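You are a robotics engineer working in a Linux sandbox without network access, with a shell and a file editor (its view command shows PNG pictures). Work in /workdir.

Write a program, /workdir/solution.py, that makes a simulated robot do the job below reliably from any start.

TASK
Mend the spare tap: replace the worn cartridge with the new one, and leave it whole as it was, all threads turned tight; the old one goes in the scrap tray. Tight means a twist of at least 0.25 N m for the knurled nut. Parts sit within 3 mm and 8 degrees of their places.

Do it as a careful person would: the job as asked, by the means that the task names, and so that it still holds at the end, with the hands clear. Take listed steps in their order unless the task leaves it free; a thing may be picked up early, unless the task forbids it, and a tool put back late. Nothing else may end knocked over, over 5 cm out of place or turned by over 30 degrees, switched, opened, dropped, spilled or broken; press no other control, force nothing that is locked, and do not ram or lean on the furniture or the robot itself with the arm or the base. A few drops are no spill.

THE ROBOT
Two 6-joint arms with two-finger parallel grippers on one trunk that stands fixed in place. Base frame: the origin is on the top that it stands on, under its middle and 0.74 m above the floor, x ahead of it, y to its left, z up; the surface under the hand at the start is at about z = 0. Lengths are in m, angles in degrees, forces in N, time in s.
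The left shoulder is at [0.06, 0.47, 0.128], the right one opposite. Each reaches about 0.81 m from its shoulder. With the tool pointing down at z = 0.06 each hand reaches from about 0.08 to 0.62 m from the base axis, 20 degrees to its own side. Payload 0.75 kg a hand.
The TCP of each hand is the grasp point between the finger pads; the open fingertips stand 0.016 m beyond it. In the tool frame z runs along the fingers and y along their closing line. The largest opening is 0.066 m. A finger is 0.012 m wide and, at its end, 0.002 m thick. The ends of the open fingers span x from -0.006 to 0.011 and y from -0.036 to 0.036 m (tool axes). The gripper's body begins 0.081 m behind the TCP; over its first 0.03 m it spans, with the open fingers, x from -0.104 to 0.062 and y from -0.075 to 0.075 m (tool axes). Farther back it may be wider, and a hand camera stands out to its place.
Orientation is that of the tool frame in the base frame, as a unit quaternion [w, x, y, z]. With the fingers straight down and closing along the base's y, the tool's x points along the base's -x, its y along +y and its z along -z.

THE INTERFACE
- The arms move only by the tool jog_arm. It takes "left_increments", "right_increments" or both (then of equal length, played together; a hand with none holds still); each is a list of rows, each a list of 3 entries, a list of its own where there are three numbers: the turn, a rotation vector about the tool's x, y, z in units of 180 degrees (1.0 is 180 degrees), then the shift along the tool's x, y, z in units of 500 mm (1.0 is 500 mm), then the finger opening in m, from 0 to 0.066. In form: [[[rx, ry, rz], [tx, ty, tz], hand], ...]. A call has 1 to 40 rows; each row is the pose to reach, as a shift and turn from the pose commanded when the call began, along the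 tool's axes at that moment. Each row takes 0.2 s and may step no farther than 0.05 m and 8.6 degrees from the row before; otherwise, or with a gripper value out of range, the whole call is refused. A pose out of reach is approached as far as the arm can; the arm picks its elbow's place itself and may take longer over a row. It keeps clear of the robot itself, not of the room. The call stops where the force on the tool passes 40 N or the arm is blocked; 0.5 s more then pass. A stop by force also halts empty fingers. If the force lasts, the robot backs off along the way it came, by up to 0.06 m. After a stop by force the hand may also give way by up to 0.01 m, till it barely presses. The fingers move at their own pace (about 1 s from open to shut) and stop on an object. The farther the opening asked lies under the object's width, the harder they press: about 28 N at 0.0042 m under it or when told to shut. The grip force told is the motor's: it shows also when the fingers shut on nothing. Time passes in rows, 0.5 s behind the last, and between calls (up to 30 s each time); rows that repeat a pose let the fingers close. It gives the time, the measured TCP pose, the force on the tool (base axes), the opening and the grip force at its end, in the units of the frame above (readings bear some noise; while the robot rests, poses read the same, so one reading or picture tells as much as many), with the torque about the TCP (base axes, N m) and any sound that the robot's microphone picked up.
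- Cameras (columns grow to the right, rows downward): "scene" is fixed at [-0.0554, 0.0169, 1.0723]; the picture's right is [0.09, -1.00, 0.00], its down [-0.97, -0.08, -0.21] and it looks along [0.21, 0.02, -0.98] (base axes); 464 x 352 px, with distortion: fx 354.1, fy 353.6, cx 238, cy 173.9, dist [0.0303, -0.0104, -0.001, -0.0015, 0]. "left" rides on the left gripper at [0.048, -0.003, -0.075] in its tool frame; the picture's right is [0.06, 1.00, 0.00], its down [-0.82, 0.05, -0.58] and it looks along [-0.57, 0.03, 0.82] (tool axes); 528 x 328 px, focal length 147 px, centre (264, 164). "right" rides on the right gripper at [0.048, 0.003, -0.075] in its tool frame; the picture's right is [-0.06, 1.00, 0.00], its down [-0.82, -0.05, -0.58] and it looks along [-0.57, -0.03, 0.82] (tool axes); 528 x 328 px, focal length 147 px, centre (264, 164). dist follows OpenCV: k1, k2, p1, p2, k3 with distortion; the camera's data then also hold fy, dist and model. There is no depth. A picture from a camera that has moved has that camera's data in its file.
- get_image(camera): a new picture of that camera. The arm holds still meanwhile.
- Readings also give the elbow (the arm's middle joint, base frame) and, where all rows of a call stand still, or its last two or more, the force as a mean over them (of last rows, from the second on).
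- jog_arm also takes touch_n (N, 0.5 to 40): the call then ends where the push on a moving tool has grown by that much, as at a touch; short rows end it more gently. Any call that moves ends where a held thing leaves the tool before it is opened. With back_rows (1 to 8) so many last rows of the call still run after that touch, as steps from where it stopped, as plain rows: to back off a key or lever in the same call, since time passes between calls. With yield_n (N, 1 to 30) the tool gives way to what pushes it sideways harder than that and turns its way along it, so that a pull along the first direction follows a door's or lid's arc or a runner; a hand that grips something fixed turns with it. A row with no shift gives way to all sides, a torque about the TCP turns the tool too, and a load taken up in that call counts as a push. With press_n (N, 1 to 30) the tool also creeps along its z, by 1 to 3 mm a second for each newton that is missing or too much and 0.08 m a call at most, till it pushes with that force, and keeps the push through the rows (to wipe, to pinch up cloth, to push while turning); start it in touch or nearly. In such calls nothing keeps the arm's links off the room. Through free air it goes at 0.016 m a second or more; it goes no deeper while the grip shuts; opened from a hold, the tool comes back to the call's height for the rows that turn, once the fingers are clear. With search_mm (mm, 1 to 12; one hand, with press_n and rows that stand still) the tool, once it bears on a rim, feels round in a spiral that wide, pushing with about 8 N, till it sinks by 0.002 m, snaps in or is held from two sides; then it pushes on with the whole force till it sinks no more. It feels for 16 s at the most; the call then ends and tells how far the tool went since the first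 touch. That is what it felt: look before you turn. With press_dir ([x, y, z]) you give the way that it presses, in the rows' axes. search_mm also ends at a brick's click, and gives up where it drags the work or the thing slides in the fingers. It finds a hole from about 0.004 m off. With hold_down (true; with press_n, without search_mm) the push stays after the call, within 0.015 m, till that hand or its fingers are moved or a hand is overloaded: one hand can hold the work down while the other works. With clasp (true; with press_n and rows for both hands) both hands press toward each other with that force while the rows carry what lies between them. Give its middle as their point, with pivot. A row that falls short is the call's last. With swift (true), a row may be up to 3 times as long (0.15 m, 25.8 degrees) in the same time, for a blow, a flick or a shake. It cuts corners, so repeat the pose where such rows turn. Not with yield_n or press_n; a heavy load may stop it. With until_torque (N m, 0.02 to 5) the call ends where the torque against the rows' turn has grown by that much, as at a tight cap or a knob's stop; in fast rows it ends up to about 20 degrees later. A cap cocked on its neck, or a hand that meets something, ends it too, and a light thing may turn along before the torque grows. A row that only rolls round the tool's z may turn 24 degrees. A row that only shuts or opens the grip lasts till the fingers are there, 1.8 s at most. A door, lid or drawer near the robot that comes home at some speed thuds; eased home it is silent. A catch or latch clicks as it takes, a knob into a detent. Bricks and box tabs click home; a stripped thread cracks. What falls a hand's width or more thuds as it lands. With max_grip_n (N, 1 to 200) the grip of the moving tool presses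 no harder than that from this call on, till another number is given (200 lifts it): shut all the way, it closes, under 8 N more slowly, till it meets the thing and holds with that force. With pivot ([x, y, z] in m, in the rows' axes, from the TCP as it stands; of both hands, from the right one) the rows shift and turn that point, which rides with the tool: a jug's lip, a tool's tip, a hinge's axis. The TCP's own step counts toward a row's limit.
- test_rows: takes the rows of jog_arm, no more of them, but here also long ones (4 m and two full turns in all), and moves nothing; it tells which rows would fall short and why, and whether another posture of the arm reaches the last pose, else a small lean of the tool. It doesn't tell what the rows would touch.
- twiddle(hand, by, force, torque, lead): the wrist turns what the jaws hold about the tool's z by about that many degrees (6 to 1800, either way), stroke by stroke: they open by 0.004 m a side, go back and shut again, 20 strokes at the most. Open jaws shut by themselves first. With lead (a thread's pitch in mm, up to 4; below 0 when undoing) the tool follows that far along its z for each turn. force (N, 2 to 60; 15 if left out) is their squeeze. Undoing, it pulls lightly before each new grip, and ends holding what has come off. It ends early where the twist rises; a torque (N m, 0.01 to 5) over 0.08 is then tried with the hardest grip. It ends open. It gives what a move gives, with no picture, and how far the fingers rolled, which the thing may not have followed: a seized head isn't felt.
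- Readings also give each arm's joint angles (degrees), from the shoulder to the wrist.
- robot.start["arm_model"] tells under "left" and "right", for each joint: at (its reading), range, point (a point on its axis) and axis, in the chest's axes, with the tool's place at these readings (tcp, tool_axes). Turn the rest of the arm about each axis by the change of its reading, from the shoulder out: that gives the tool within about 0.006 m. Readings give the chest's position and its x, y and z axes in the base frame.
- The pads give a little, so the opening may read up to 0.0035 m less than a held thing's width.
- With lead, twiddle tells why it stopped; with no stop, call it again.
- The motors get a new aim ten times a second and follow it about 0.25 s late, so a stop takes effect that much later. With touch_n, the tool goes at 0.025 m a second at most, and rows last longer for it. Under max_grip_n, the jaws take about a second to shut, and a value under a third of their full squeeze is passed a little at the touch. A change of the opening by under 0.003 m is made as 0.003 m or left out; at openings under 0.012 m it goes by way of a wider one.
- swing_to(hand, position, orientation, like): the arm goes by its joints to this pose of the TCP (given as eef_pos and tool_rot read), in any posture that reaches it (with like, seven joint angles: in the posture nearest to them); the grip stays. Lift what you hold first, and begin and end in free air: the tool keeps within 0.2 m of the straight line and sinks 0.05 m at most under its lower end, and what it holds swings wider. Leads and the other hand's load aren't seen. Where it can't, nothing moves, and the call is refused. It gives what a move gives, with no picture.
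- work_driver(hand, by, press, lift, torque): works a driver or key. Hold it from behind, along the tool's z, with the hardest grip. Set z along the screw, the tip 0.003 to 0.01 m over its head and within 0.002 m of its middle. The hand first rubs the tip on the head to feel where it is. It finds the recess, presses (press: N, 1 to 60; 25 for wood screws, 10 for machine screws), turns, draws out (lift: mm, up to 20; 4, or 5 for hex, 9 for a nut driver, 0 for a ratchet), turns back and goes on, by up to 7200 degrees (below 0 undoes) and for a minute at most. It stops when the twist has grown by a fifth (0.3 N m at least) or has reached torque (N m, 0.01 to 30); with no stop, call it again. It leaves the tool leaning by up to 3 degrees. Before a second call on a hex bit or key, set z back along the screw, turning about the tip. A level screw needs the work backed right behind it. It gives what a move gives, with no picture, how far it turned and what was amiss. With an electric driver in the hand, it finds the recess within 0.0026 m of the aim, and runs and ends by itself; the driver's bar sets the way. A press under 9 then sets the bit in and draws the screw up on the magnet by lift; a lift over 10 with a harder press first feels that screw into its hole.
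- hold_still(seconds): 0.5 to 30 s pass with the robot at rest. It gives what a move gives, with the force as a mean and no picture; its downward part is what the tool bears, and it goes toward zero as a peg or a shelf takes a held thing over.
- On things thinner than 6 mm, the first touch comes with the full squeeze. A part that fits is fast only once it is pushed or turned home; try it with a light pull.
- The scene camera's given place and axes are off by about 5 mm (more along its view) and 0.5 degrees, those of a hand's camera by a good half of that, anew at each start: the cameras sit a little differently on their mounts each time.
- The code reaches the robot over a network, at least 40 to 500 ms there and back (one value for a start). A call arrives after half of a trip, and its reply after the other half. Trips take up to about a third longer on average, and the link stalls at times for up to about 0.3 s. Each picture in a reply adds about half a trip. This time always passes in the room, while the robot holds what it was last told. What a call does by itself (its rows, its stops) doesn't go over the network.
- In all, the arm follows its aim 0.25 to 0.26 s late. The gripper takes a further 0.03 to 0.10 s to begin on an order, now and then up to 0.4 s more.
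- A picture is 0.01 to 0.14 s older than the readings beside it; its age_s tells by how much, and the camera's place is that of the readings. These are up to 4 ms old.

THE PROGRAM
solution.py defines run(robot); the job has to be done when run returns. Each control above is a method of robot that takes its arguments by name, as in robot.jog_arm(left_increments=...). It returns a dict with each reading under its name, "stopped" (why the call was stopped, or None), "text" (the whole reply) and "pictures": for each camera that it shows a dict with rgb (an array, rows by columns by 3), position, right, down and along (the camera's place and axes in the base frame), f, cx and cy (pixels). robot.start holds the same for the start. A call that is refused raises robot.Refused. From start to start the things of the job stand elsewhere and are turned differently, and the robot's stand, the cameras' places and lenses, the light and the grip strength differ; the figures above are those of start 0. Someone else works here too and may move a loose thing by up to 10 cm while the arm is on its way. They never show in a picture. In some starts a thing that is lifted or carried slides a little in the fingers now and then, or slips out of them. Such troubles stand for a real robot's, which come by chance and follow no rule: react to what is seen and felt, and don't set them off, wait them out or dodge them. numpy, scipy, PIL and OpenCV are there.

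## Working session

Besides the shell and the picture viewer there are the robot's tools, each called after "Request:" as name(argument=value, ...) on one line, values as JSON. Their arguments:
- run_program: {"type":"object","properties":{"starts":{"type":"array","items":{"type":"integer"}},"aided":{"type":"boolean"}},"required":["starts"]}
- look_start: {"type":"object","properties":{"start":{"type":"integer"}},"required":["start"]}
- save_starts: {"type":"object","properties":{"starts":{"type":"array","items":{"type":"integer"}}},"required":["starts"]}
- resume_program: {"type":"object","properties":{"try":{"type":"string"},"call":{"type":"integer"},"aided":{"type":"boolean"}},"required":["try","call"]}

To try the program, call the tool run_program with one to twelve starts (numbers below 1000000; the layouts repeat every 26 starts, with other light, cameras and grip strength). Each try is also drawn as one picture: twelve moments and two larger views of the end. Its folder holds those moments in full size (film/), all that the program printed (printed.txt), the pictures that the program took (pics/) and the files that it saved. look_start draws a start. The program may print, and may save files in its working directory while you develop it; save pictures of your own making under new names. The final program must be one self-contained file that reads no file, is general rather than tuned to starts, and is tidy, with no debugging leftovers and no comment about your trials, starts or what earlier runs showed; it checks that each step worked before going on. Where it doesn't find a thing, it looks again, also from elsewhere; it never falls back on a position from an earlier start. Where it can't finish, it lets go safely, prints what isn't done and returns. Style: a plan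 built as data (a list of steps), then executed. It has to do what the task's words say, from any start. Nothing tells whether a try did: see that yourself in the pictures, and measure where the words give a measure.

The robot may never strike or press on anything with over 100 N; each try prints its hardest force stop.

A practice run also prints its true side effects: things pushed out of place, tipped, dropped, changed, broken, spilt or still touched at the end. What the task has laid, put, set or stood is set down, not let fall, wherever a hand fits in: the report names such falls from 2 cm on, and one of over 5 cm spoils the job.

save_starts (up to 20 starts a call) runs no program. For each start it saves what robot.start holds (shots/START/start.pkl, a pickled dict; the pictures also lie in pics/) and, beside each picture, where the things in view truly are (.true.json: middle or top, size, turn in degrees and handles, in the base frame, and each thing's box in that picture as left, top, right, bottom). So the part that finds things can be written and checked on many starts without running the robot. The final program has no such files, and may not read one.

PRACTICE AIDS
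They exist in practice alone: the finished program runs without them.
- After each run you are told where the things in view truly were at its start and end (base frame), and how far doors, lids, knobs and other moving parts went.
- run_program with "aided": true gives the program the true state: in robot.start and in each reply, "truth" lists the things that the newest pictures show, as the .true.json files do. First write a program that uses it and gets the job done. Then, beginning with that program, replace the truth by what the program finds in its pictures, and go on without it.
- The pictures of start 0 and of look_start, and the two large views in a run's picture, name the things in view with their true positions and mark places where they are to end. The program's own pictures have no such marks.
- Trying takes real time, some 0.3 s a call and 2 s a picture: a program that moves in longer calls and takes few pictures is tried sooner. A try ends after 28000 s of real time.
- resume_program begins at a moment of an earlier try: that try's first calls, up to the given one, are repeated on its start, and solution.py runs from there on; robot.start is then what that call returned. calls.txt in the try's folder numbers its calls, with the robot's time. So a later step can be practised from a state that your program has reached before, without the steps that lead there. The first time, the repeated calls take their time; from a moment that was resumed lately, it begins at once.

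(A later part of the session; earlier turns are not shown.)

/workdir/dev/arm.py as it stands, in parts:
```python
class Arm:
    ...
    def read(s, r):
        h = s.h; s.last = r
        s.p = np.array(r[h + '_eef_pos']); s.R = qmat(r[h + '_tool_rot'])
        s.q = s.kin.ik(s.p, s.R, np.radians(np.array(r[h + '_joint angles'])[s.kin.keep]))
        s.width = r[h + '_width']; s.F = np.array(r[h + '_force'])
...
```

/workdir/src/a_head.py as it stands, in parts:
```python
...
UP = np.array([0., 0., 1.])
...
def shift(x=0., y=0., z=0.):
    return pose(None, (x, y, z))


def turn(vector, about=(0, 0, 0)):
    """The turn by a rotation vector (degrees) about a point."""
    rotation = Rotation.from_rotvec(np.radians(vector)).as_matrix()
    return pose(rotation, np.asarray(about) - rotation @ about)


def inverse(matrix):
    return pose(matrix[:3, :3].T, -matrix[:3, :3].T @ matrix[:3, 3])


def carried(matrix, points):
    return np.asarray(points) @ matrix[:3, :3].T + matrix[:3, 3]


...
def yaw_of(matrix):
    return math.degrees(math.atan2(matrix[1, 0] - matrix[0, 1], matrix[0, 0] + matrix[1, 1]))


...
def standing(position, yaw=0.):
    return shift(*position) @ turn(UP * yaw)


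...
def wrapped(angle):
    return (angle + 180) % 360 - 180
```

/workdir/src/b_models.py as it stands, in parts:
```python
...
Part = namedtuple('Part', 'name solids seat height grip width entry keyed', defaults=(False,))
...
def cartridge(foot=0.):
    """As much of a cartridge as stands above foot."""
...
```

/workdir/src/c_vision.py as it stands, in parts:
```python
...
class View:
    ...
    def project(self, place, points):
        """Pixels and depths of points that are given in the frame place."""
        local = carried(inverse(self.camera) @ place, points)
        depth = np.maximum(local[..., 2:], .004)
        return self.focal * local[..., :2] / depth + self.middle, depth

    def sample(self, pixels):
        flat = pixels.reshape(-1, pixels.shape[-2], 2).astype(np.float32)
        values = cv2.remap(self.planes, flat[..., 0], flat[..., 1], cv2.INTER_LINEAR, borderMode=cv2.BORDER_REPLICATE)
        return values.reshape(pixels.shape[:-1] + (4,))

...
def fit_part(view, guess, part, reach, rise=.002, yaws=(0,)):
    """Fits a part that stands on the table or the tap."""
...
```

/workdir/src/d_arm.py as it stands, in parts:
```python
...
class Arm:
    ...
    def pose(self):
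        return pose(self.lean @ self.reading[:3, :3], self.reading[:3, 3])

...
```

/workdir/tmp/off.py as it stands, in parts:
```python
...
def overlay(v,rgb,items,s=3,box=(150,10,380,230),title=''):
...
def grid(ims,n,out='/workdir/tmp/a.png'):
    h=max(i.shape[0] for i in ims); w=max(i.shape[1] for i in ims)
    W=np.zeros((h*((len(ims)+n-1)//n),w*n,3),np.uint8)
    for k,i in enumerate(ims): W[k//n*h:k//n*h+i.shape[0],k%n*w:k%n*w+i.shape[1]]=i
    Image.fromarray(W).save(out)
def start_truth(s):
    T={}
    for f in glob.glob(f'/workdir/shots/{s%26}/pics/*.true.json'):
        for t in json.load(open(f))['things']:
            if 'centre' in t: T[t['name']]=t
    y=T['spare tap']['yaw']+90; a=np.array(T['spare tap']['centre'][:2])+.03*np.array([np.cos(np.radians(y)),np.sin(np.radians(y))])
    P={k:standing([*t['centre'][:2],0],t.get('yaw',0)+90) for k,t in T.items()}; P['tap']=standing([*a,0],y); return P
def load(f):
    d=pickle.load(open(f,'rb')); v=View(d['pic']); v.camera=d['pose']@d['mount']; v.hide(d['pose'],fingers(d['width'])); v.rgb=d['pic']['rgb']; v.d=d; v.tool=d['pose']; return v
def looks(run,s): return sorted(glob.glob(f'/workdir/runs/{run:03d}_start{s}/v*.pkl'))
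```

View /workdir/start0/pics/000_scene.png

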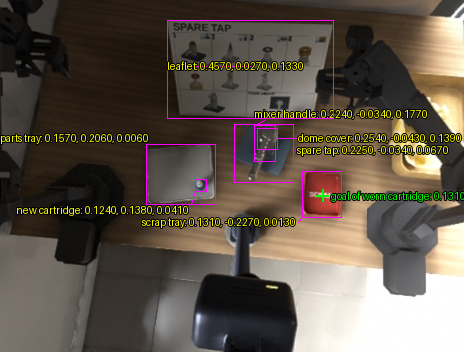

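```bash
cd /workdir && cat runs/020_start49/log.txt | cut -c1-240 | sed -n 141,330p | grep -v "^  #.* look" | awk 'NR<200' | cut -c1-170
```

```text
  #124 146s l [255.0  29.5 152.1] yaw 7.0 lean [0.2 0.1] F [1.2, -3.9, 2.0] Tz -0.03 w 66.0 g 0.1  
  #125 147s l [255.0  29.6 149.5] yaw 7.0 lean [0.3 0.2] F [2.2, -3.4, 1.3] Tz -0.03 w 66.0 g 0.0  
  #126 148s l [255.4  29.9 149.6] yaw 7.3 lean [0.3 0.1] F [1.1, -2.2, 1.1] Tz 0.0 w 66.0 g 0.0  
  #127 149s l [255.2  29.9 149.5] yaw 7.3 lean [ 0.3 -0.1] F [-0.5, 0.9, 0.5] Tz 0.03 w 66.0 g 0.0  
  #128 152s l [255.7  30.6 146.9] yaw 144.6 lean [ 0.3 -0.0] F [-0.3, 1.4, -0.6] Tz -0.03 w 66.0 g 0.0  
  #129 153s l [254.7  29.9 147.1] yaw 144.1 lean [ 0.4 -0.2] F [0.6, -2.4, 3.1] Tz 0.03 w 45.5 g 32.3  
  #130 162s l [255.5  30.2 147.9] yaw 83.5 lean [ 0.1 -0.0] F [-1.8, 1.8, -3.7] Tz -0.05 w 45.5 g 31.6  
  #131 163s l [255.4  30.3 147.9] yaw 83.7 lean [ 0.1 -0.0] F [-0.2, -1.6, 0.8] Tz 0.0 w 59.5 g 0.0  
  #132 166s l [255.2  31.3 147.2] yaw 144.6 lean [ 0.0 -0.2] F [-1.5, 4.0, -1.8] Tz -0.03 w 59.5 g 0.0  
  #133 168s l [253.7  30.7 147.3] yaw 144.4 lean [-0.0 -0.3] F [-2.8, 2.7, 0.5] Tz 0.03 w 45.8 g 31.5  
  #134 176s l [255.8  31.1 148.1] yaw 83.8 lean [-0.2 -0.2] F [-1.6, 1.5, 1.0] Tz -0.04 w 45.5 g 30.6  
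  #135 177s l [255.7  31.1 148.1] yaw 84.2 lean [-0.2 -0.2] F [0.0, 0.4, -0.5] Tz -0.01 w 59.5 g 0.1  
  #136 181s l [256.0  30.9 147.9] yaw 144.7 lean [-0.1 -0.2] F [-1.1, 1.8, -1.3] Tz -0.02 w 59.5 g 0.2  
  #137 182s l [254.0  30.3 148.2] yaw 144.4 lean [-0.1 -0.4] F [0.5, -2.5, 6.4] Tz 0.03 w 46.0 g 32.0  
  #138 191s l [255.6  30.5 149.2] yaw 84.0 lean [-0.0  0.0] F [-1.7, 1.6, -1.6] Tz -0.04 w 46.0 g 31.4  
  #139 192s l [255.6  30.5 149.2] yaw 84.2 lean [-0.0  0.0] F [-1.2, 1.8, -1.0] Tz -0.02 w 59.8 g 0.0  
  #140 195s l [255.8  30.7 149.0] yaw 144.8 lean [ 0.0 -0.2] F [0.6, -1.1, 0.5] Tz 0.05 w 59.8 g 0.0  
  #141 197s l [254.1  30.3 148.9] yaw 144.4 lean [-0.0 -0.3] F [-0.5, 2.1, -0.5] Tz 0.03 w 46.3 g 32.0  
  #142 205s l [255.6  30.8 150.0] yaw 83.8 lean [-0.0 -0.2] F [-2.2, 2.0, 0.0] Tz -0.06 w 46.3 g 31.5  
  #143 206s l [255.6  30.8 150.0] yaw 84.1 lean [-0.0 -0.2] F [-1.3, 2.3, -1.0] Tz 0.01 w 60.3 g 0.1  
  #144 210s l [256.0  31.0 149.8] yaw 144.8 lean [-0.1 -0.1] F [-1.1, 0.0, -0.2] Tz 0.03 w 60.3 g 0.0  
  #145 211s l [254.1  30.5 150.0] yaw 144.5 lean [-0.1 -0.2] F [-0.8, 1.2, -0.5] Tz 0.03 w 46.0 g 32.0  
  #146 220s l [255.6  30.6 150.9] yaw 84.1 lean [-0.1 -0.2] F [-0.7, 0.7, -0.8] Tz 0.01 w 46.0 g 32.4  
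  #147 221s l [255.4  30.8 151.0] yaw 84.3 lean [-0.1 -0.2] F [0.3, 0.2, 0.0] Tz -0.01 w 60.1 g 0.0  
  #148 222s l [255.4  30.8 150.9] yaw 7.8 lean [-0.2 -0.2] F [0.2, -1.2, -0.1] Tz 0.02 w 60.1 g 0.0  
  #149 223s l [255.0  32.6 231.2] yaw 7.7 lean [0.3 0.0] F [-1.3, 5.3, -2.0] Tz -0.02 w 60.1 g 0.0  
== step 6 at call 149: take off the knurled nut
     fit_tap 0.84 [255.3  29.9   6.7] yaw 7.2 lean [-0.1  0.0] top [255.2  29.7 156.7] armlean [0.9 0.3]
  #151 225s l [256.9  29.9 225.7] yaw 7.2 lean [0.5 0.1] F [0.7, 0.1, 1.6] Tz 0.01 w 64.2 g 0.0  
  #152 226s l [256.9  29.6 216.0] yaw 7.2 lean [-0.1 -0.1] F [-0.5, -0.9, 1.4] Tz 0.01 w 64.2 g 0.1  
  #153 227s l [257.4  29.4 202.6] yaw 7.3 lean [-0.5 -0.3] F [1.9, -2.1, 1.8] Tz 0.01 w 64.2 g 0.1  
  #154 228s l [257.2  29.1 185.0] yaw 7.3 lean [-0.7 -0.3] F [2.1, -5.6, 0.9] Tz 0.02 w 64.2 g 0.0  
  #155 228s l [257.1  30.0 171.3] yaw 6.9 lean [-0.8 -0.3] F [3.5, -5.3, 0.6] Tz -0.01 w 64.2 g 0.1  
  #156 229s l [257.3  30.0 165.7] yaw 7.1 lean [-0.1  0.1] F [3.4, -5.8, 0.6] Tz -0.01 w 64.2 g 0.1  
  #157 230s l [257.5  29.3 163.9] yaw 7.1 lean [0.1 0.1] F [2.4, -5.4, 1.1] Tz -0.02 w 64.2 g 0.0  
  #158 231s l [257.5  30.0 160.1] yaw 7.1 lean [-0.0  0.1] F [2.9, -6.0, 0.6] Tz 0.01 w 64.2 g 0.1  
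  #159 232s l [257.4  29.6 158.6] yaw 7.1 lean [0.2 0.1] F [2.7, -5.2, 1.4] Tz -0.06 w 64.2 g 0.1  
  #160 233s l [257.3  30.1 155.6] yaw 7.1 lean [0.1 0.1] F [1.0, -5.3, 1.7] Tz -0.07 w 64.2 g 0.0  
  #161 234s l [257.4  29.8 155.6] yaw 7.1 lean [0.2 0.1] F [2.3, -4.3, 0.2] Tz -0.01 w 64.2 g 0.0  
  #162 235s l [257.5  29.7 155.6] yaw 7.3 lean [0.2 0.2] F [1.3, -2.4, -0.5] Tz 0.01 w 64.2 g 0.1  
  #163 235s l [257.3  30.5 154.7] yaw 7.3 lean [0.1 0.1] F [2.5, -3.9, 1.1] Tz 0.0 w 64.2 g 0.1  
  #164 237s l [257.0  30.3 154.7] yaw 7.3 lean [0.1 0.1] F [1.8, -2.9, 0.4] Tz 0.0 w 45.8 g 31.8  
  #165 241s l [256.3  32.1 241.4] yaw 7.5 lean [0.5 0.1] F [-2.7, 6.3, -3.4] Tz 0.03 w 45.8 g 31.9  
  #166 244s l [305.8 367.9 156.3] yaw 0.1 lean [ 0.2 -0.9] F [3.6, -1.4, -0.6] Tz -0.03 w 45.8 g 32.1  
  #167 245s l [306.9 367.6  73.5] yaw 0.1 lean [0.6 0.8] F [1.2, -0.1, 0.8] Tz -0.04 w 45.8 g 32.0  
  #168 246s l [304.7 368.3  62.8] yaw -0.0 lean [0.2 0.3] F [0.5, 0.0, 0.4] Tz 0.02 w 45.8 g 31.6  
  #169 247s l [305.4 369.2  54.0] yaw -0.5 lean [0.2 0.2] F [0.3, -0.3, -0.4] Tz -0.03 w 45.8 g 31.7  
  #170 248s l [305.2 370.2  43.4] yaw 0.2 lean [-0.2  0.0] F [0.5, -0.8, -0.5] Tz 0.01 w 45.8 g 31.6  
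  #171 249s l [305.1 369.6  35.1] yaw 0.3 lean [-0.1  0.0] F [0.9, -0.1, -0.1] Tz -0.01 w 45.8 g 31.5  
  #172 250s l [305.5 368.9  25.2] yaw -0.1 lean [0.1 0.0] F [-0.4, 0.8, 3.2] Tz -0.01 w 45.8 g 31.6  
  #173 251s l [306.3 368.7  22.8] yaw 0.3 lean [0.2 0.3] F [-4.6, 1.8, 21.4] Tz 0.06 w 45.8 g 32.0  
  #174 251s l [307.1 368.8  16.9] yaw -0.0 lean [0.2 0.6] F [0.1, 1.1, 18.2] Tz 0.11 w 46.0 g 31.7  
  #175 252s l [307.1 368.7  16.2] yaw -0.0 lean [0.2 0.7] F [-4.7, 3.2, 30.8] Tz 0.09 w 45.8 g 31.9  
  #176 253s l [307.1 368.7  16.4] yaw -0.0 lean [0.1 0.7] F [-0.9, 1.1, 7.0] Tz -0.01 w 45.8 g 31.7  ['stopped in row 1 (left hand): the force on the tool passed its limi
  #177 256s l [307.1 368.6  16.5] yaw -0.1 lean [-0.1  0.8] F [0.0, -0.1, -1.1] Tz 0.03 w 59.8 g 0.0  
  #178 257s l [305.0 369.6  59.7] yaw -0.2 lean [0.0 0.0] F [0.8, 0.0, -2.2] Tz 0.02 w 59.8 g 0.0  
     fit_part 0.78 [306.4 369.0  -2.5] yaw 0.0 lean [0.2 1.4]
== step 7 at call 179: take off the thrust washer
  #180 262s l [254.0  27.9 242.5] yaw 7.2 lean [-0.4  1.0] F [-2.2, 4.6, -2.8] Tz 0.03 w 59.8 g 0.1  
  #181 263s l [258.3  27.2 223.3] yaw 7.4 lean [-0.9  0.0] F [1.9, -4.7, 1.7] Tz 0.04 w 59.8 g 0.1  
     fit_tap 0.89 [255.2  29.6   5.6] yaw 7.1 lean [-0.1  0.3] top [254.4  29.4 155.6] armlean [0.8 0.3]
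  #183 264s l [256.8  29.0 208.3] yaw 7.0 lean [-0.5 -0.4] F [3.3, -6.6, 2.0] Tz 0.01 w 49.7 g 0.1  
  #184 265s l [256.7  30.1 197.8] yaw 7.0 lean [-0.3 -0.2] F [3.3, -6.1, 1.8] Tz -0.03 w 49.7 g 0.1  
  #185 266s l [257.0  29.2 188.3] yaw 7.4 lean [ 0.1 -0.0] F [2.4, -7.2, 0.9] Tz 0.04 w 49.7 g 0.0  
  #186 267s l [255.6  30.4 180.2] yaw 7.3 lean [-0.1 -0.1] F [2.7, -5.9, 1.5] Tz 0.0 w 49.7 g 0.1  
  #187 268s l [255.7  29.8 176.4] yaw 7.2 lean [ 0.1 -0.0] F [2.4, -5.9, 1.4] Tz 0.0 w 49.7 g 0.1  
  #188 268s l [255.6  30.0 172.2] yaw 7.2 lean [ 0.1 -0.0] F [2.8, -6.3, 2.2] Tz -0.01 w 49.7 g 0.1  
  #189 269s l [256.1  29.5 170.4] yaw 7.1 lean [0.2 0.1] F [2.4, -5.9, 1.9] Tz 0.02 w 49.7 g 0.1  
  #190 270s l [256.3  28.9 170.2] yaw 7.1 lean [0.5 0.1] F [1.9, -3.4, 2.0] Tz -0.01 w 49.7 g 0.2  
  #191 271s l [256.3  30.1 169.5] yaw 6.9 lean [0.1 0.2] F [-1.1, 0.7, 0.5] Tz 0.03 w 49.7 g 0.1  
  #192 272s l [255.9  30.2 168.5] yaw 6.9 lean [0.1 0.1] F [0.7, -2.3, 1.8] Tz -0.02 w 49.7 g 0.0  
  #193 273s l [256.2  29.9 168.0] yaw 6.9 lean [0.2 0.2] F [0.6, -2.7, 2.3] Tz 0.0 w 49.7 g 0.0  
  #194 274s l [256.0  30.1 164.5] yaw 6.9 lean [0.1 0.1] F [0.8, -1.7, 1.6] Tz -0.02 w 49.7 g 0.1  
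  #195 275s l [256.0  29.7 164.1] yaw 7.2 lean [0.2 0.1] F [1.3, -2.4, 1.2] Tz 0.01 w 49.7 g 0.1  
  #196 275s l [255.1  29.9 164.1] yaw 7.3 lean [ 0.1 -0.1] F [-1.9, 4.2, -0.4] Tz 0.0 w 49.7 g 0.2  
  #197 276s l [255.0  30.3 161.9] yaw 7.3 lean [-0.2 -0.3] F [-3.3, 5.0, -1.7] Tz -0.01 w 49.7 g 0.1  
  #198 278s l [255.4  30.2 162.1] yaw 7.2 lean [-0.2 -0.1] F [-1.9, 2.5, 1.8] Tz 0.06 w 17.4 g 32.0  
  #199 279s l [255.3  30.1 162.1] yaw 7.2 lean [-0.2 -0.1] F [-0.3, 1.2, -0.3] Tz 0.01 w 35.6 g 0.0  
  #200 280s l [255.5  30.3 199.8] yaw 7.3 lean [-0.1 -0.1] F [-1.3, 4.4, -2.1] Tz -0.01 w 35.6 g 0.0  
!! TROUBLE the fingers did not get the thrust washer
  #201 281s l [253.5  28.0 240.5] yaw 7.0 lean [-0.1 -0.0] F [-2.2, 5.2, -3.2] Tz 0.02 w 35.6 g 0.1  
  #202 282s l [254.3  27.1 223.5] yaw 7.0 lean [-0.7 -0.3] F [2.6, -5.1, 1.5] Tz 0.01 w 35.6 g 0.1  
     fit_tap 0.87 [254.1  29.4   5.3] yaw 7.2 lean [0.2 0.1] top [253.8  29.9 155.3] armlean [0.8 0.6]
  #204 284s l [254.9  28.4 209.2] yaw 7.1 lean [-0.7 -0.2] F [2.7, -6.1, 2.4] Tz 0.04 w 50.4 g 0.1  
  #205 284s l [256.5  30.5 199.1] yaw 7.2 lean [-0.3 -0.0] F [3.1, -5.9, 1.5] Tz 0.0 w 50.4 g 0.1  
  #206 285s l [256.2  31.1 188.9] yaw 7.2 lean [-0.2 -0.0] F [3.5, -6.8, 0.6] Tz 0.01 w 50.4 g 0.1  
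  #207 286s l [255.8  30.7 181.0] yaw 7.2 lean [0.3 0.1] F [2.4, -7.1, 1.0] Tz 0.01 w 50.4 g 0.1  
  #208 287s l [256.3  30.7 175.8] yaw 7.2 lean [0.4 0.1] F [2.1, -5.2, 1.4] Tz -0.01 w 50.4 g 0.1  
  #209 288s l [255.9  31.1 175.2] yaw 7.2 lean [0.3 0.1] F [2.1, -4.7, 1.1] Tz -0.03 w 50.4 g 0.1  
  #210 289s l [255.5  30.7 171.7] yaw 7.1 lean [0.4 0.1] F [1.7, -3.4, 2.0] Tz 0.0 w 50.4 g 0.2  
  #211 290s l [255.1  30.8 171.5] yaw 7.1 lean [0.3 0.0] F [0.9, -3.5, 2.2] Tz 0.0 w 50.4 g 0.0  
  #212 291s l [255.1  30.6 170.0] yaw 7.1 lean [0.4 0.0] F [1.3, -2.1, 0.3] Tz -0.01 w 50.4 g 0.0  
  #213 292s l [255.3  31.3 168.6] yaw 7.6 lean [0.0 0.1] F [-0.6, 3.5, -0.6] Tz -0.01 w 50.4 g 0.0  
  #214 292s l [255.2  31.2 167.1] yaw 7.3 lean [-0.1  0.0] F [-0.5, -0.2, 1.0] Tz 0.02 w 50.4 g 0.0  
  #215 293s l [255.8  29.7 166.9] yaw 7.3 lean [0.4 0.1] F [0.2, -1.0, 1.5] Tz 0.03 w 50.4 g 0.0  
  #216 294s l [255.6  29.6 164.2] yaw 7.3 lean [0.4 0.1] F [1.0, -0.2, 1.4] Tz -0.02 w 50.4 g 0.0  
  #217 295s l [255.5  30.6 159.3] yaw 7.2 lean [-0.5 -0.3] F [0.1, 1.8, -0.3] Tz -0.03 w 50.4 g 0.1  
  #218 296s l [255.5  30.4 159.2] yaw 6.8 lean [-0.5 -0.3] F [-1.0, 1.5, 1.8] Tz -0.02 w 31.5 g 31.2  
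  #219 300s l [255.4  31.0 237.2] yaw 6.9 lean [-0.5 -0.1] F [-2.2, 5.9, -3.4] Tz 0.01 w 31.5 g 32.2  
  #220 303s l [374.8 371.0 236.5] yaw 0.3 lean [ 0.4 -1.0] F [3.1, -0.7, 1.7] Tz -0.01 w 31.5 g 31.6  
  #221 305s l [375.3 372.4  73.6] yaw -0.0 lean [0.2 0.6] F [-0.2, -0.2, 0.9] Tz -0.01 w 31.5 g 32.6  
  #222 306s l [374.9 372.4  63.9] yaw -0.0 lean [-0.0  0.4] F [0.4, 0.4, 1.2] Tz 0.02 w 31.5 g 32.2  
  #223 307s l [373.8 371.9  53.5] yaw -0.1 lean [-0.0  0.3] F [0.5, -0.6, 1.4] Tz -0.01 w 31.5 g 31.8  
  #224 308s l [373.6 371.2  42.7] yaw -0.1 lean [0.2 0.2] F [0.3, -0.5, 1.2] Tz 0.0 w 31.5 g 31.8  
  #225 308s l [374.1 371.2  33.1] yaw -0.1 lean [-0.0 -0.3] F [0.6, -0.2, 1.3] Tz 0.01 w 31.5 g 32.1  
  #226 309s l [373.8 372.2  21.8] yaw -0.1 lean [-0.0 -0.3] F [1.4, -0.5, 1.9] Tz -0.02 w 31.5 g 31.8  
  #227 310s l [375.2 372.0  17.8] yaw 0.1 lean [0.1 0.3] F [-0.9, -0.5, 10.3] Tz 0.01 w 31.5 g 31.8  
  #228 311s l [375.9 371.7  16.4] yaw -0.0 lean [0.2 0.7] F [-4.7, 1.6, 20.9] Tz 0.0 w 31.5 g 32.4  
  #229 312s l [376.0 371.7  16.1] yaw -0.1 lean [0.2 1.0] F [-8.3, 2.4, 38.6] Tz 0.1 w 31.5 g 32.1  
  #230 314s l [375.9 370.8  16.9] yaw -0.2 lean [0.2 1.1] F [-0.8, 0.4, 0.1] Tz 0.03 w 46.5 g 0.1  
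  #231 316s l [368.9 374.1  45.8] yaw -0.3 lean [-0.6 -1.9] F [-0.2, -0.9, -1.6] Tz 0.01 w 46.5 g 0.1  
     fit_part 0.75 [375.8 372.8   3.1] yaw -0.0 lean [-0.0  0.2]
== step 8 at call 232: put the worn cartridge in the scrap tray
  #233 319s l [299.8 389.6 296.1] yaw 0.1 lean [0.2 1.1] F [2.2, -0.9, 2.1] Tz 0.02 w 46.5 g 0.1  
  #234 320s l [298.0 390.3 282.2] yaw 0.1 lean [-0.1 -0.2] F [0.6, -0.2, 1.6] Tz 0.03 w 46.5 g 0.0  
  #235 322s r [ 209.3 -242.6  279.3] yaw -0.0 lean [ 0.3 -7.2] F [-1.9, -2.1, -2.5] Tz -0.04 w 66.0 g 0.0  
  #236 323s r [ 209.4 -238.0  273.9] yaw 0.0 lean [-0.0 -7.9] F [0.5, 0.5, 2.1] Tz -0.03 w 66.0 g 0.1  
  #238 326s r [254.4  30.8 237.1] yaw 68.4 lean [-13.3   5.3] F [-1.9, -5.2, -2.4] Tz 0.02 w 66.0 g 0.0  
  #239 327s r [254.8  34.3 221.2] yaw 68.8 lean [-13.3   5.1] F [2.1, 5.3, 1.8] Tz -0.03 w 66.0 g 0.0  
     fit_tap 0.78 [259.0  26.9   3.7] yaw 5.6 lean [0.3 0.5] top [257.7  27.8 153.7] armlean [0.0 0.0]
  #241 329s r [255.5  29.5 205.4] yaw 68.5 lean [-13.5   5.2] F [2.4, 6.7, 1.5] Tz -0.02 w 35.9 g 0.0  
  #242 330s r [256.3  27.9 196.3] yaw 67.7 lean [-13.6   5.7] F [2.0, 6.4, 1.5] Tz -0.02 w 35.9 g 0.0  
  #243 330s r [256.5  28.4 187.1] yaw 67.4 lean [-13.9   5.5] F [2.8, 7.1, 1.2] Tz 0.01 w 35.9 g 0.1  
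  #244 331s r [256.9  27.3 179.7] yaw 66.9 lean [-13.9   5.9] F [1.2, 5.5, 0.5] Tz -0.02 w 35.9 g 0.1  
  #245 332s r [257.1  27.7 177.0] yaw 66.9 lean [-14.1   6.0] F [1.4, 5.9, 0.6] Tz 0.01 w 35.9 g 0.1  
  #246 333s r [257.5  27.7 176.5] yaw 66.9 lean [-14.2   6.1] F [0.1, 1.3, 0.1] Tz 0.0 w 35.9 g 0.1  
  #247 334s r [257.4  27.5 174.6] yaw 66.9 lean [-14.2   6.1] F [1.2, 4.3, 0.9] Tz -0.01 w 35.9 g 0.0  
  #248 335s r [257.2  27.4 174.5] yaw 67.5 lean [-14.1   6.1] F [-0.3, 0.5, 0.7] Tz 0.01 w 35.9 g 0.0  
  #249 336s r [257.1  27.5 172.1] yaw 67.5 lean [-14.1   6.1] F [0.0, 1.7, 0.5] Tz 0.0 w 35.9 g 0.1  
  #250 336s r [256.9  27.3 171.4] yaw 67.0 lean [-14.0   5.9] F [0.0, -2.3, 0.2] Tz -0.03 w 35.9 g 0.1  
  #251 337s r [256.5  27.7 168.7] yaw 67.0 lean [-13.8   5.7] F [-0.4, -2.5, -0.3] Tz -0.03 w 35.9 g 0.0  
  #252 338s r [256.7  28.3 168.2] yaw 67.0 lean [-14.0   5.8] F [0.3, -0.3, 1.1] Tz 0.0 w 35.9 g 0.1  
  #253 339s r [256.8  28.4 166.0] yaw 67.0 lean [-14.0   5.8] F [-0.5, 1.0, 1.2] Tz 0.01 w 35.9 g 0.0  
  #254 340s r [257.6  27.6 164.1] yaw 67.3 lean [-13.9   5.8] F [-1.0, -2.4, 1.7] Tz -0.01 w 17.4 g 31.7  
  #255 344s r [257.3  27.0 235.7] yaw 67.3 lean [-13.7   5.7] F [-2.4, -5.8, -2.9] Tz 0.03 w 17.4 g 32.1  
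  #256 346s r [ 151.4 -190.7  157.9] yaw 71.8 lean [-13.9   4.6] F [1.9, 3.0, 0.4] Tz 0.01 w 17.4 g 31.6  
  #257 348s r [ 149.4 -193.3  115.4] yaw 72.2 lean [-14.9   5.0] F [0.7, 0.9, 1.3] Tz 0.0 w 17.4 g 31.5  
  #258 348s r [ 148.5 -192.3  104.5] yaw 72.4 lean [-14.8   4.6] F [0.4, 0.5, 0.6] Tz 0.02 w 17.4 g 31.4  
  #259 349s r [ 148.5 -192.5   94.5] yaw 72.4 lean [-14.4   4.5] F [0.4, 0.2, 0.8] Tz 0.02 w 17.4 g 31.8  
  #260 350s r [ 149.4 -193.2   83.8] yaw 72.1 lean [-14.2   4.7] F [1.0, 0.3, 1.5] Tz 0.0 w 17.4 g 32.3  
  #261 351s r [ 149.5 -192.6   74.2] yaw 72.1 lean [-14.3   4.7] F [0.7, 1.2, 1.6] Tz 0.01 w 17.4 g 31.9  
  #262 352s r [ 149.5 -192.5   64.5] yaw 72.1 lean [-14.2   4.7] F [0.2, -0.1, 2.0] Tz 0.0 w 17.4 g 31.7  
  #263 353s r [ 150.4 -190.0   60.9] yaw 72.1 lean [-14.9   4.9] F [-0.5, -1.9, 12.4] Tz -0.02 w 17.4 g 32.1  
  #264 354s r [ 150.9 -188.7   60.5] yaw 71.9 lean [-15.5   4.8] F [-2.8, -5.1, 20.5] Tz 0.01 w 17.4 g 32.1  
  #265 355s r [ 150.7 -188.0   61.1] yaw 72.0 lean [-15.8   4.6] F [-0.7, 0.3, -0.3] Tz -0.01 w 32.5 g 0.1  
  #266 357s r [ 150.2 -197.4   92.9] yaw 71.8 lean [-12.8   4.2] F [-0.3, 0.7, -2.7] Tz -0.01 w 32.5 g 0.1  
  #268 361s r [ 297.8 -390.3  294.0] yaw 0.2 lean [-1.4 -0.0] F [-2.3, -0.7, -2.3] Tz 0.02 w 32.5 g 0.1  
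  #269 362s r [ 302.0 -391.3  284.3] yaw -0.6 lean [-0.2  0.3] F [-0.7, -0.1, 0.9] Tz 0.01 w 32.5 g 0.0  
```

```bash
cd /workdir && cat tmp/c2.py; cat tmp/lay.py; python3 - <<'E'
import json,glob
for s in range(26):
    T={}
    for f in glob.glob(f'/workdir/shots/{s}/pics/*.true.json'):
        for t in json.load(open(f))['things']:
            if 'centre' in t: T[t['name']]=t
    print(s, ' | '.join('%s %s y%s'%(k.split()[0],[round(x*1000) for x in T[k]['centre'][:2]],T[k].get('yaw')) for k in ('spare tap','new cartridge','parts tray','scrap tray','leaflet') if k in T), [k for k in T if k not in ('spare tap','new cartridge','parts tray','scrap tray','leaflet','mixer handle','dome cover')])
E
```

```text
exec(open('/workdir/tmp/off.py').read())
files=[(s,f) for s in (28,36,38,40,41,45,49,43) for f in looks(19,s)[0:4:2]]+[(s,f'/workdir/runs/018_start{s}/v00{k}.pkl') for s in (26,27,29,30,31,46) for k in (2,4)]
for s,f in files:
    v=load(f); T=start_truth(s); out=[]
    for name,args in (('tap',((5,0,0,0,-1.1),(.12,.15),.015,range(-60,61,6))),('scrap tray',((0,5,0,0,-.5),(.11,.13),.015,range(-45,46,15))),('new cartridge',((5,0,0,0,-1.5),(.03,.03),.02,[0]))):
        sc,P=v.patch(*args)
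        out.append('%.2f %4d %4d'%(sc,np.linalg.norm((P-T[name])[:2,3])*1000,yaw_of(P)-yaw_of(T[name])) if P is not None else '   none       ')
        if name=='tap': v.hide(T['tap']@shift(z=.003),[Solid('plate',box((-.08,.08),(-.095,.095),(0,.016)))]+tap_model([WORN]+STACK)[1:2])
    print(s,v.d['side'][0],' | '.join(out))
import json,glob,numpy as np
for s in range(26):
    T={}
    for f in glob.glob(f'shots/{s}/pics/*.true.json'):
        for t in json.load(open(f))['things']:
            if 'centre' in t: T[t['name']]=t
    L=np.array([.06,.47]);R=np.array([.06,-.47]); n=np.linalg.norm
    y=T['spare tap']['yaw']+90; a=np.array(T['spare tap']['centre'][:2])+.03*np.array([np.cos(np.radians(y)),np.sin(np.radians(y))])
    c=np.array(T['new cartridge']['centre'][:2]); sc=np.array(T['scrap tray']['centre'][:2])
    print('%2d tap %.3f %6.3f yaw %3d dL %.3f dR %.3f | new %.3f %.3f yaw %3d dL %.3f pole %.3f | scrap %.3f %.3f yaw %3d dR %.3f | tray'%(s,*a,y,n(a-L),n(a-R),*c,T['new cartridge']['yaw']+90,n(c-L),n(c),*sc,T['scrap tray']['yaw']+90,n(sc-R)),T.get('parts tray',{'centre':[0,0]})['centre'][:2],)
0 spare [225, -34] y-106.0 | new [124, 138] y-79.0 | parts [157, 206] y-79.0 | scrap [131, -227] y-89.0 | leaflet [457, 27] y-86.0 []
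1 spare [207, -63] y-105.0 | new [129, 138] y-76.0 | parts [159, 207] y-76.0 | scrap [175, -256] y-83.0 | leaflet [449, -65] y-85.0 ['napkin', 'linen basket']
2 spare [164, 9] y-89.0 | new [77, 242] y-112.0 | parts [142, 280] y-112.0 | scrap [123, -176] y-91.0 | leaflet [454, 23] y-88.0 []
3 spare [200, -22] y-71.0 | new [101, 158] y-96.0 | parts [153, 213] y-96.0 | scrap [139, -219] y-101.0 | leaflet [444, -19] y-91.0 ['napkin']
4 spare [209, -2] y-54.0 | new [140, 179] y-84.0 | parts [179, 244] y-84.0 | scrap [122, -230] y-83.0 | leaflet [456, -25] y-87.0 []
5 spare [201, 19] y-80.0 | new [105, 187] y-99.0 | parts [160, 239] y-99.0 | scrap [123, -229] y-100.0 | leaflet [429, 24] y-93.0 []
6 spare [163, 1] y-92.0 | new [117, 164] y-97.0 | parts [170, 218] y-97.0 | scrap [179, -201] y-83.0 | leaflet [456, 24] y-96.0 ['napkin']
7 spare [207, -17] y-63.0 | new [113, 173] y-71.0 | parts [137, 245] y-71.0 | scrap [126, -221] y-89.0 | leaflet [448, 3] y-89.0 []
8 spare [176, 8] y-83.0 | new [65, 188] y-108.0 | parts [128, 231] y-108.0 | scrap [156, -191] y-97.0 | leaflet [437, 22] y-92.0 []
9 spare [199, -35] y-100.0 | new [158, 152] y-65.0 | parts [175, 226] y-65.0 | scrap [171, -236] y-73.0 | leaflet [450, -4] y-87.0 ['napkin']
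10 spare [211, -9] y-113.0 | new [71, 210] y-115.0 | parts [138, 245] y-115.0 | scrap [156, -220] y-105.0 | leaflet [450, 11] y-88.0 []
11 spare [155, -48] y-92.0 | new [62, 189] y-115.0 | parts [129, 224] y-115.0 | scrap [135, -236] y-63.0 | leaflet [433, 19] y-101.0 ['napkin', 'linen basket']
12 spare [142, -124] y-92.0 | new [94, 108] y-105.0 | scrap [174, -319] y-100.0 | leaflet [457, -89] y-92.0 ['napkin', 'linen basket']
13 spare [192, -50] y-88.0 | new [66, 191] y-106.0 | parts [128, 236] y-106.0 | scrap [149, -225] y-79.0 | leaflet [455, -20] y-85.0 ['napkin', 'linen basket']
14 spare [200, -33] y-110.0 | new [63, 205] y-125.0 | parts [136, 228] y-125.0 | scrap [126, -230] y-66.0 | leaflet [458, 21] y-93.0 ['napkin', 'linen basket']
15 spare [186, -61] y-112.0 | new [65, 152] y-104.0 | scrap [174, -286] y-95.0 | leaflet [440, -60] y-95.0 ['napkin']
16 spare [214, -1] y-60.0 | new [144, 182] y-73.0 | parts [170, 253] y-73.0 | scrap [170, -226] y-61.0 | leaflet [443, -7] y-90.0 []
17 spare [172, -18] y-104.0 | new [120, 144] y-79.0 | parts [154, 211] y-79.0 | scrap [120, -231] y-101.0 | leaflet [442, 11] y-104.0 []
18 spare [154, -36] y-88.0 | new [78, 166] y-113.0 | parts [144, 203] y-113.0 | scrap [137, -245] y-90.0 | leaflet [442, -56] y-101.0 ['napkin', 'linen basket']
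19 spare [155, -127] y-99.0 | new [115, 88] y-94.0 | scrap [136, -318] y-129.0 | leaflet [444, -79] y-81.0 ['napkin']
20 spare [209, -12] y-115.0 | new [74, 166] y-91.0 | parts [122, 225] y-91.0 | scrap [133, -225] y-118.0 | leaflet [450, -28] y-89.0 []
21 spare [216, -4] y-75.0 | new [101, 183] y-93.0 | parts [150, 241] y-93.0 | scrap [146, -182] y-83.0 | leaflet [453, 8] y-87.0 []
22 spare [204, -37] y-77.0 | new [116, 189] y-106.0 | parts [176, 234] y-106.0 | scrap [133, -240] y-104.0 | leaflet [434, -24] y-93.0 ['napkin']
23 spare [227, 28] y-84.0 | new [126, 178] y-88.0 | parts [170, 240] y-88.0 | scrap [144, -208] y-99.0 | leaflet [453, -9] y-90.0 []
24 spare [225, -40] y-80.0 | new [78, 164] y-108.0 | parts [140, 208] y-108.0 | scrap [139, -224] y-77.0 | leaflet [454, 12] y-87.0 []
25 spare [181, -30] y-94.0 | new [93, 196] y-90.0 | parts [139, 256] y-90.0 | scrap [145, -202] y-100.0 | leaflet [435, 13] y-96.0 ['napkin']
```

```bash
cd /workdir && export OMP_NUM_THREADS=1 OPENBLAS_NUM_THREADS=1 && ls tmp/*.py && cat > tmp/n1.py <<'E'
exec(open('/workdir/tmp/off.py').read())
ims=[]
for s in (28,36,38,40,41,43,45,49):
    T=start_truth(s)['new cartridge']
    for f in looks(19,s):
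        v=load(f); P=v.tool
        if np.linalg.norm((P-T)[:2,3])>.05 or P[2,3]>.2: continue
        guess=shift(z=.004)@standing(T[:3,3],0)
        body=Part('x',[x for x in cartridge() if x.name!='rib'][:2],0,0,.03,0,0)
        F=fit_part(v,guess,body,.02,.003)
        pl=standing(F.pose[:3,3])
        yaws=np.arange(-180,180,2.)
        pts=np.array([[-.0165,y,z] for y in(-.001,.001) for z in np.arange(.016,.033,.002)])
        allp=np.array([carried(turn(UP*y),pts) for y in yaws])
        px,_=v.project(pl,allp); val=v.sample(px)
        red=(val[...,1]).mean(1)
        cam=carried(inverse(pl),v.camera[:3,3]); face=np.degrees(np.arctan2(-cam[1],-cam[0]))
        ok=abs(wrapped(yaws-face))<75
        k=np.argmax(np.where(ok,red,-9))
        print(s,f[-8:],'z %.0f'%(P[2,3]*1000),'sup %.2f'%F.support,'face %.0f rel %.0f'%(face,wrapped(yaw_of(T)-face)),'err %.0f'%wrapped(yaws[k]-yaw_of(T)),'red %.2f med %.2f'%(red[k],np.median(red[ok])), 'dz %.1f'%(pl[2,3]*1000))
        c=v.project(pl,np.array([0,0,.035]))[0]
        ims.append(overlay(v,v.rgb,[],s=3,box=(int(c[0])-35,int(c[1])-40,int(c[0])+35,int(c[1])+40),title='%d %.0f'%(s,wrapped(yaw_of(T)-face))))
grid(ims,6)
E
python3 tmp/n1.py
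```

```text
tmp/c1.py
tmp/c2.py
tmp/c3.py
tmp/dims.py
tmp/el.py
tmp/f1.py
tmp/g1.py
tmp/j1.py
tmp/j2.py
tmp/k1.py
tmp/k2.py
tmp/k3.py
tmp/k4.py
tmp/k5.py
tmp/lay.py
tmp/m1.py
tmp/m2.py
tmp/m3.py
tmp/o1.py
tmp/o2.py
tmp/off.py
tmp/s2.py
tmp/s3.py
tmp/s4.py
tmp/s5.py
tmp/t1.py
tmp/t2.py
tmp/v.py
28 v028.pkl z 143 sup 0.64 face -92 rel 70 err 4 red 0.16 med -0.02 dz 0.6
28 v031.pkl z 113 sup 0.64 face -51 rel 29 err -2 red 0.24 med -0.01 dz 0.6
28 v034.pkl z 114 sup 0.65 face -95 rel 73 err 2 red 0.14 med -0.02 dz 0.7
36 v028.pkl z 142 sup 0.68 face -101 rel 76 err -3 red 0.12 med -0.00 dz 0.9
36 v031.pkl z 114 sup 0.69 face -59 rel 34 err -1 red 0.24 med 0.01 dz 0.7
36 v034.pkl z 114 sup 0.78 face -103 rel 78 err -5 red 0.12 med -0.01 dz 1.1
38 v028.pkl z 144 sup 0.67 face -97 rel 82 err -9 red 0.14 med -0.02 dz 1.1
38 v031.pkl z 116 sup 0.62 face -55 rel 40 err -3 red 0.32 med -0.01 dz 5.0
38 v034.pkl z 114 sup 0.70 face -100 rel 85 err -11 red 0.16 med -0.04 dz 6.1
40 v028.pkl z 144 sup 0.52 face -126 rel 91 err -17 red 0.07 med 0.00 dz 0.8
40 v031.pkl z 114 sup 0.56 face -85 rel 50 err -5 red 0.22 med 0.02 dz 3.8
40 v034.pkl z 112 sup 0.57 face -126 rel 91 err -17 red 0.08 med -0.01 dz 6.7
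41 v028.pkl z 144 sup 0.59 face -96 rel 82 err -8 red 0.08 med -0.04 dz 0.4
41 v031.pkl z 116 sup 0.50 face -59 rel 45 err -8 red 0.20 med -0.02 dz 1.1
41 v034.pkl z 115 sup 0.48 face -100 rel 86 err -12 red 0.02 med -0.04 dz 7.7
43 v028.pkl z 145 sup 0.73 face -55 rel 66 err 5 red 0.23 med -0.05 dz 0.6
43 v031.pkl z 114 sup 0.60 face -17 rel 28 err 1 red 0.26 med -0.02 dz 0.5
43 v034.pkl z 111 sup 0.81 face -59 rel 70 err 3 red 0.18 med -0.06 dz 0.7
45 v028.pkl z 146 sup 0.61 face -87 rel 83 err -8 red 0.17 med -0.02 dz 0.4
45 v031.pkl z 115 sup 0.67 face -47 rel 43 err -4 red 0.38 med -0.01 dz 2.6
45 v034.pkl z 116 sup 0.64 face -89 rel 85 err -10 red 0.22 med -0.04 dz 0.3
49 v028.pkl z 144 sup 0.73 face -87 rel 89 err -132 red 0.02 med 0.01 dz 7.1
49 v031.pkl z 112 sup 0.71 face -44 rel 46 err 4 red 0.23 med 0.01 dz 4.0
49 v034.pkl z 114 sup 0.75 face -89 rel 91 err -16 red 0.02 med 0.01 dz 6.5
```

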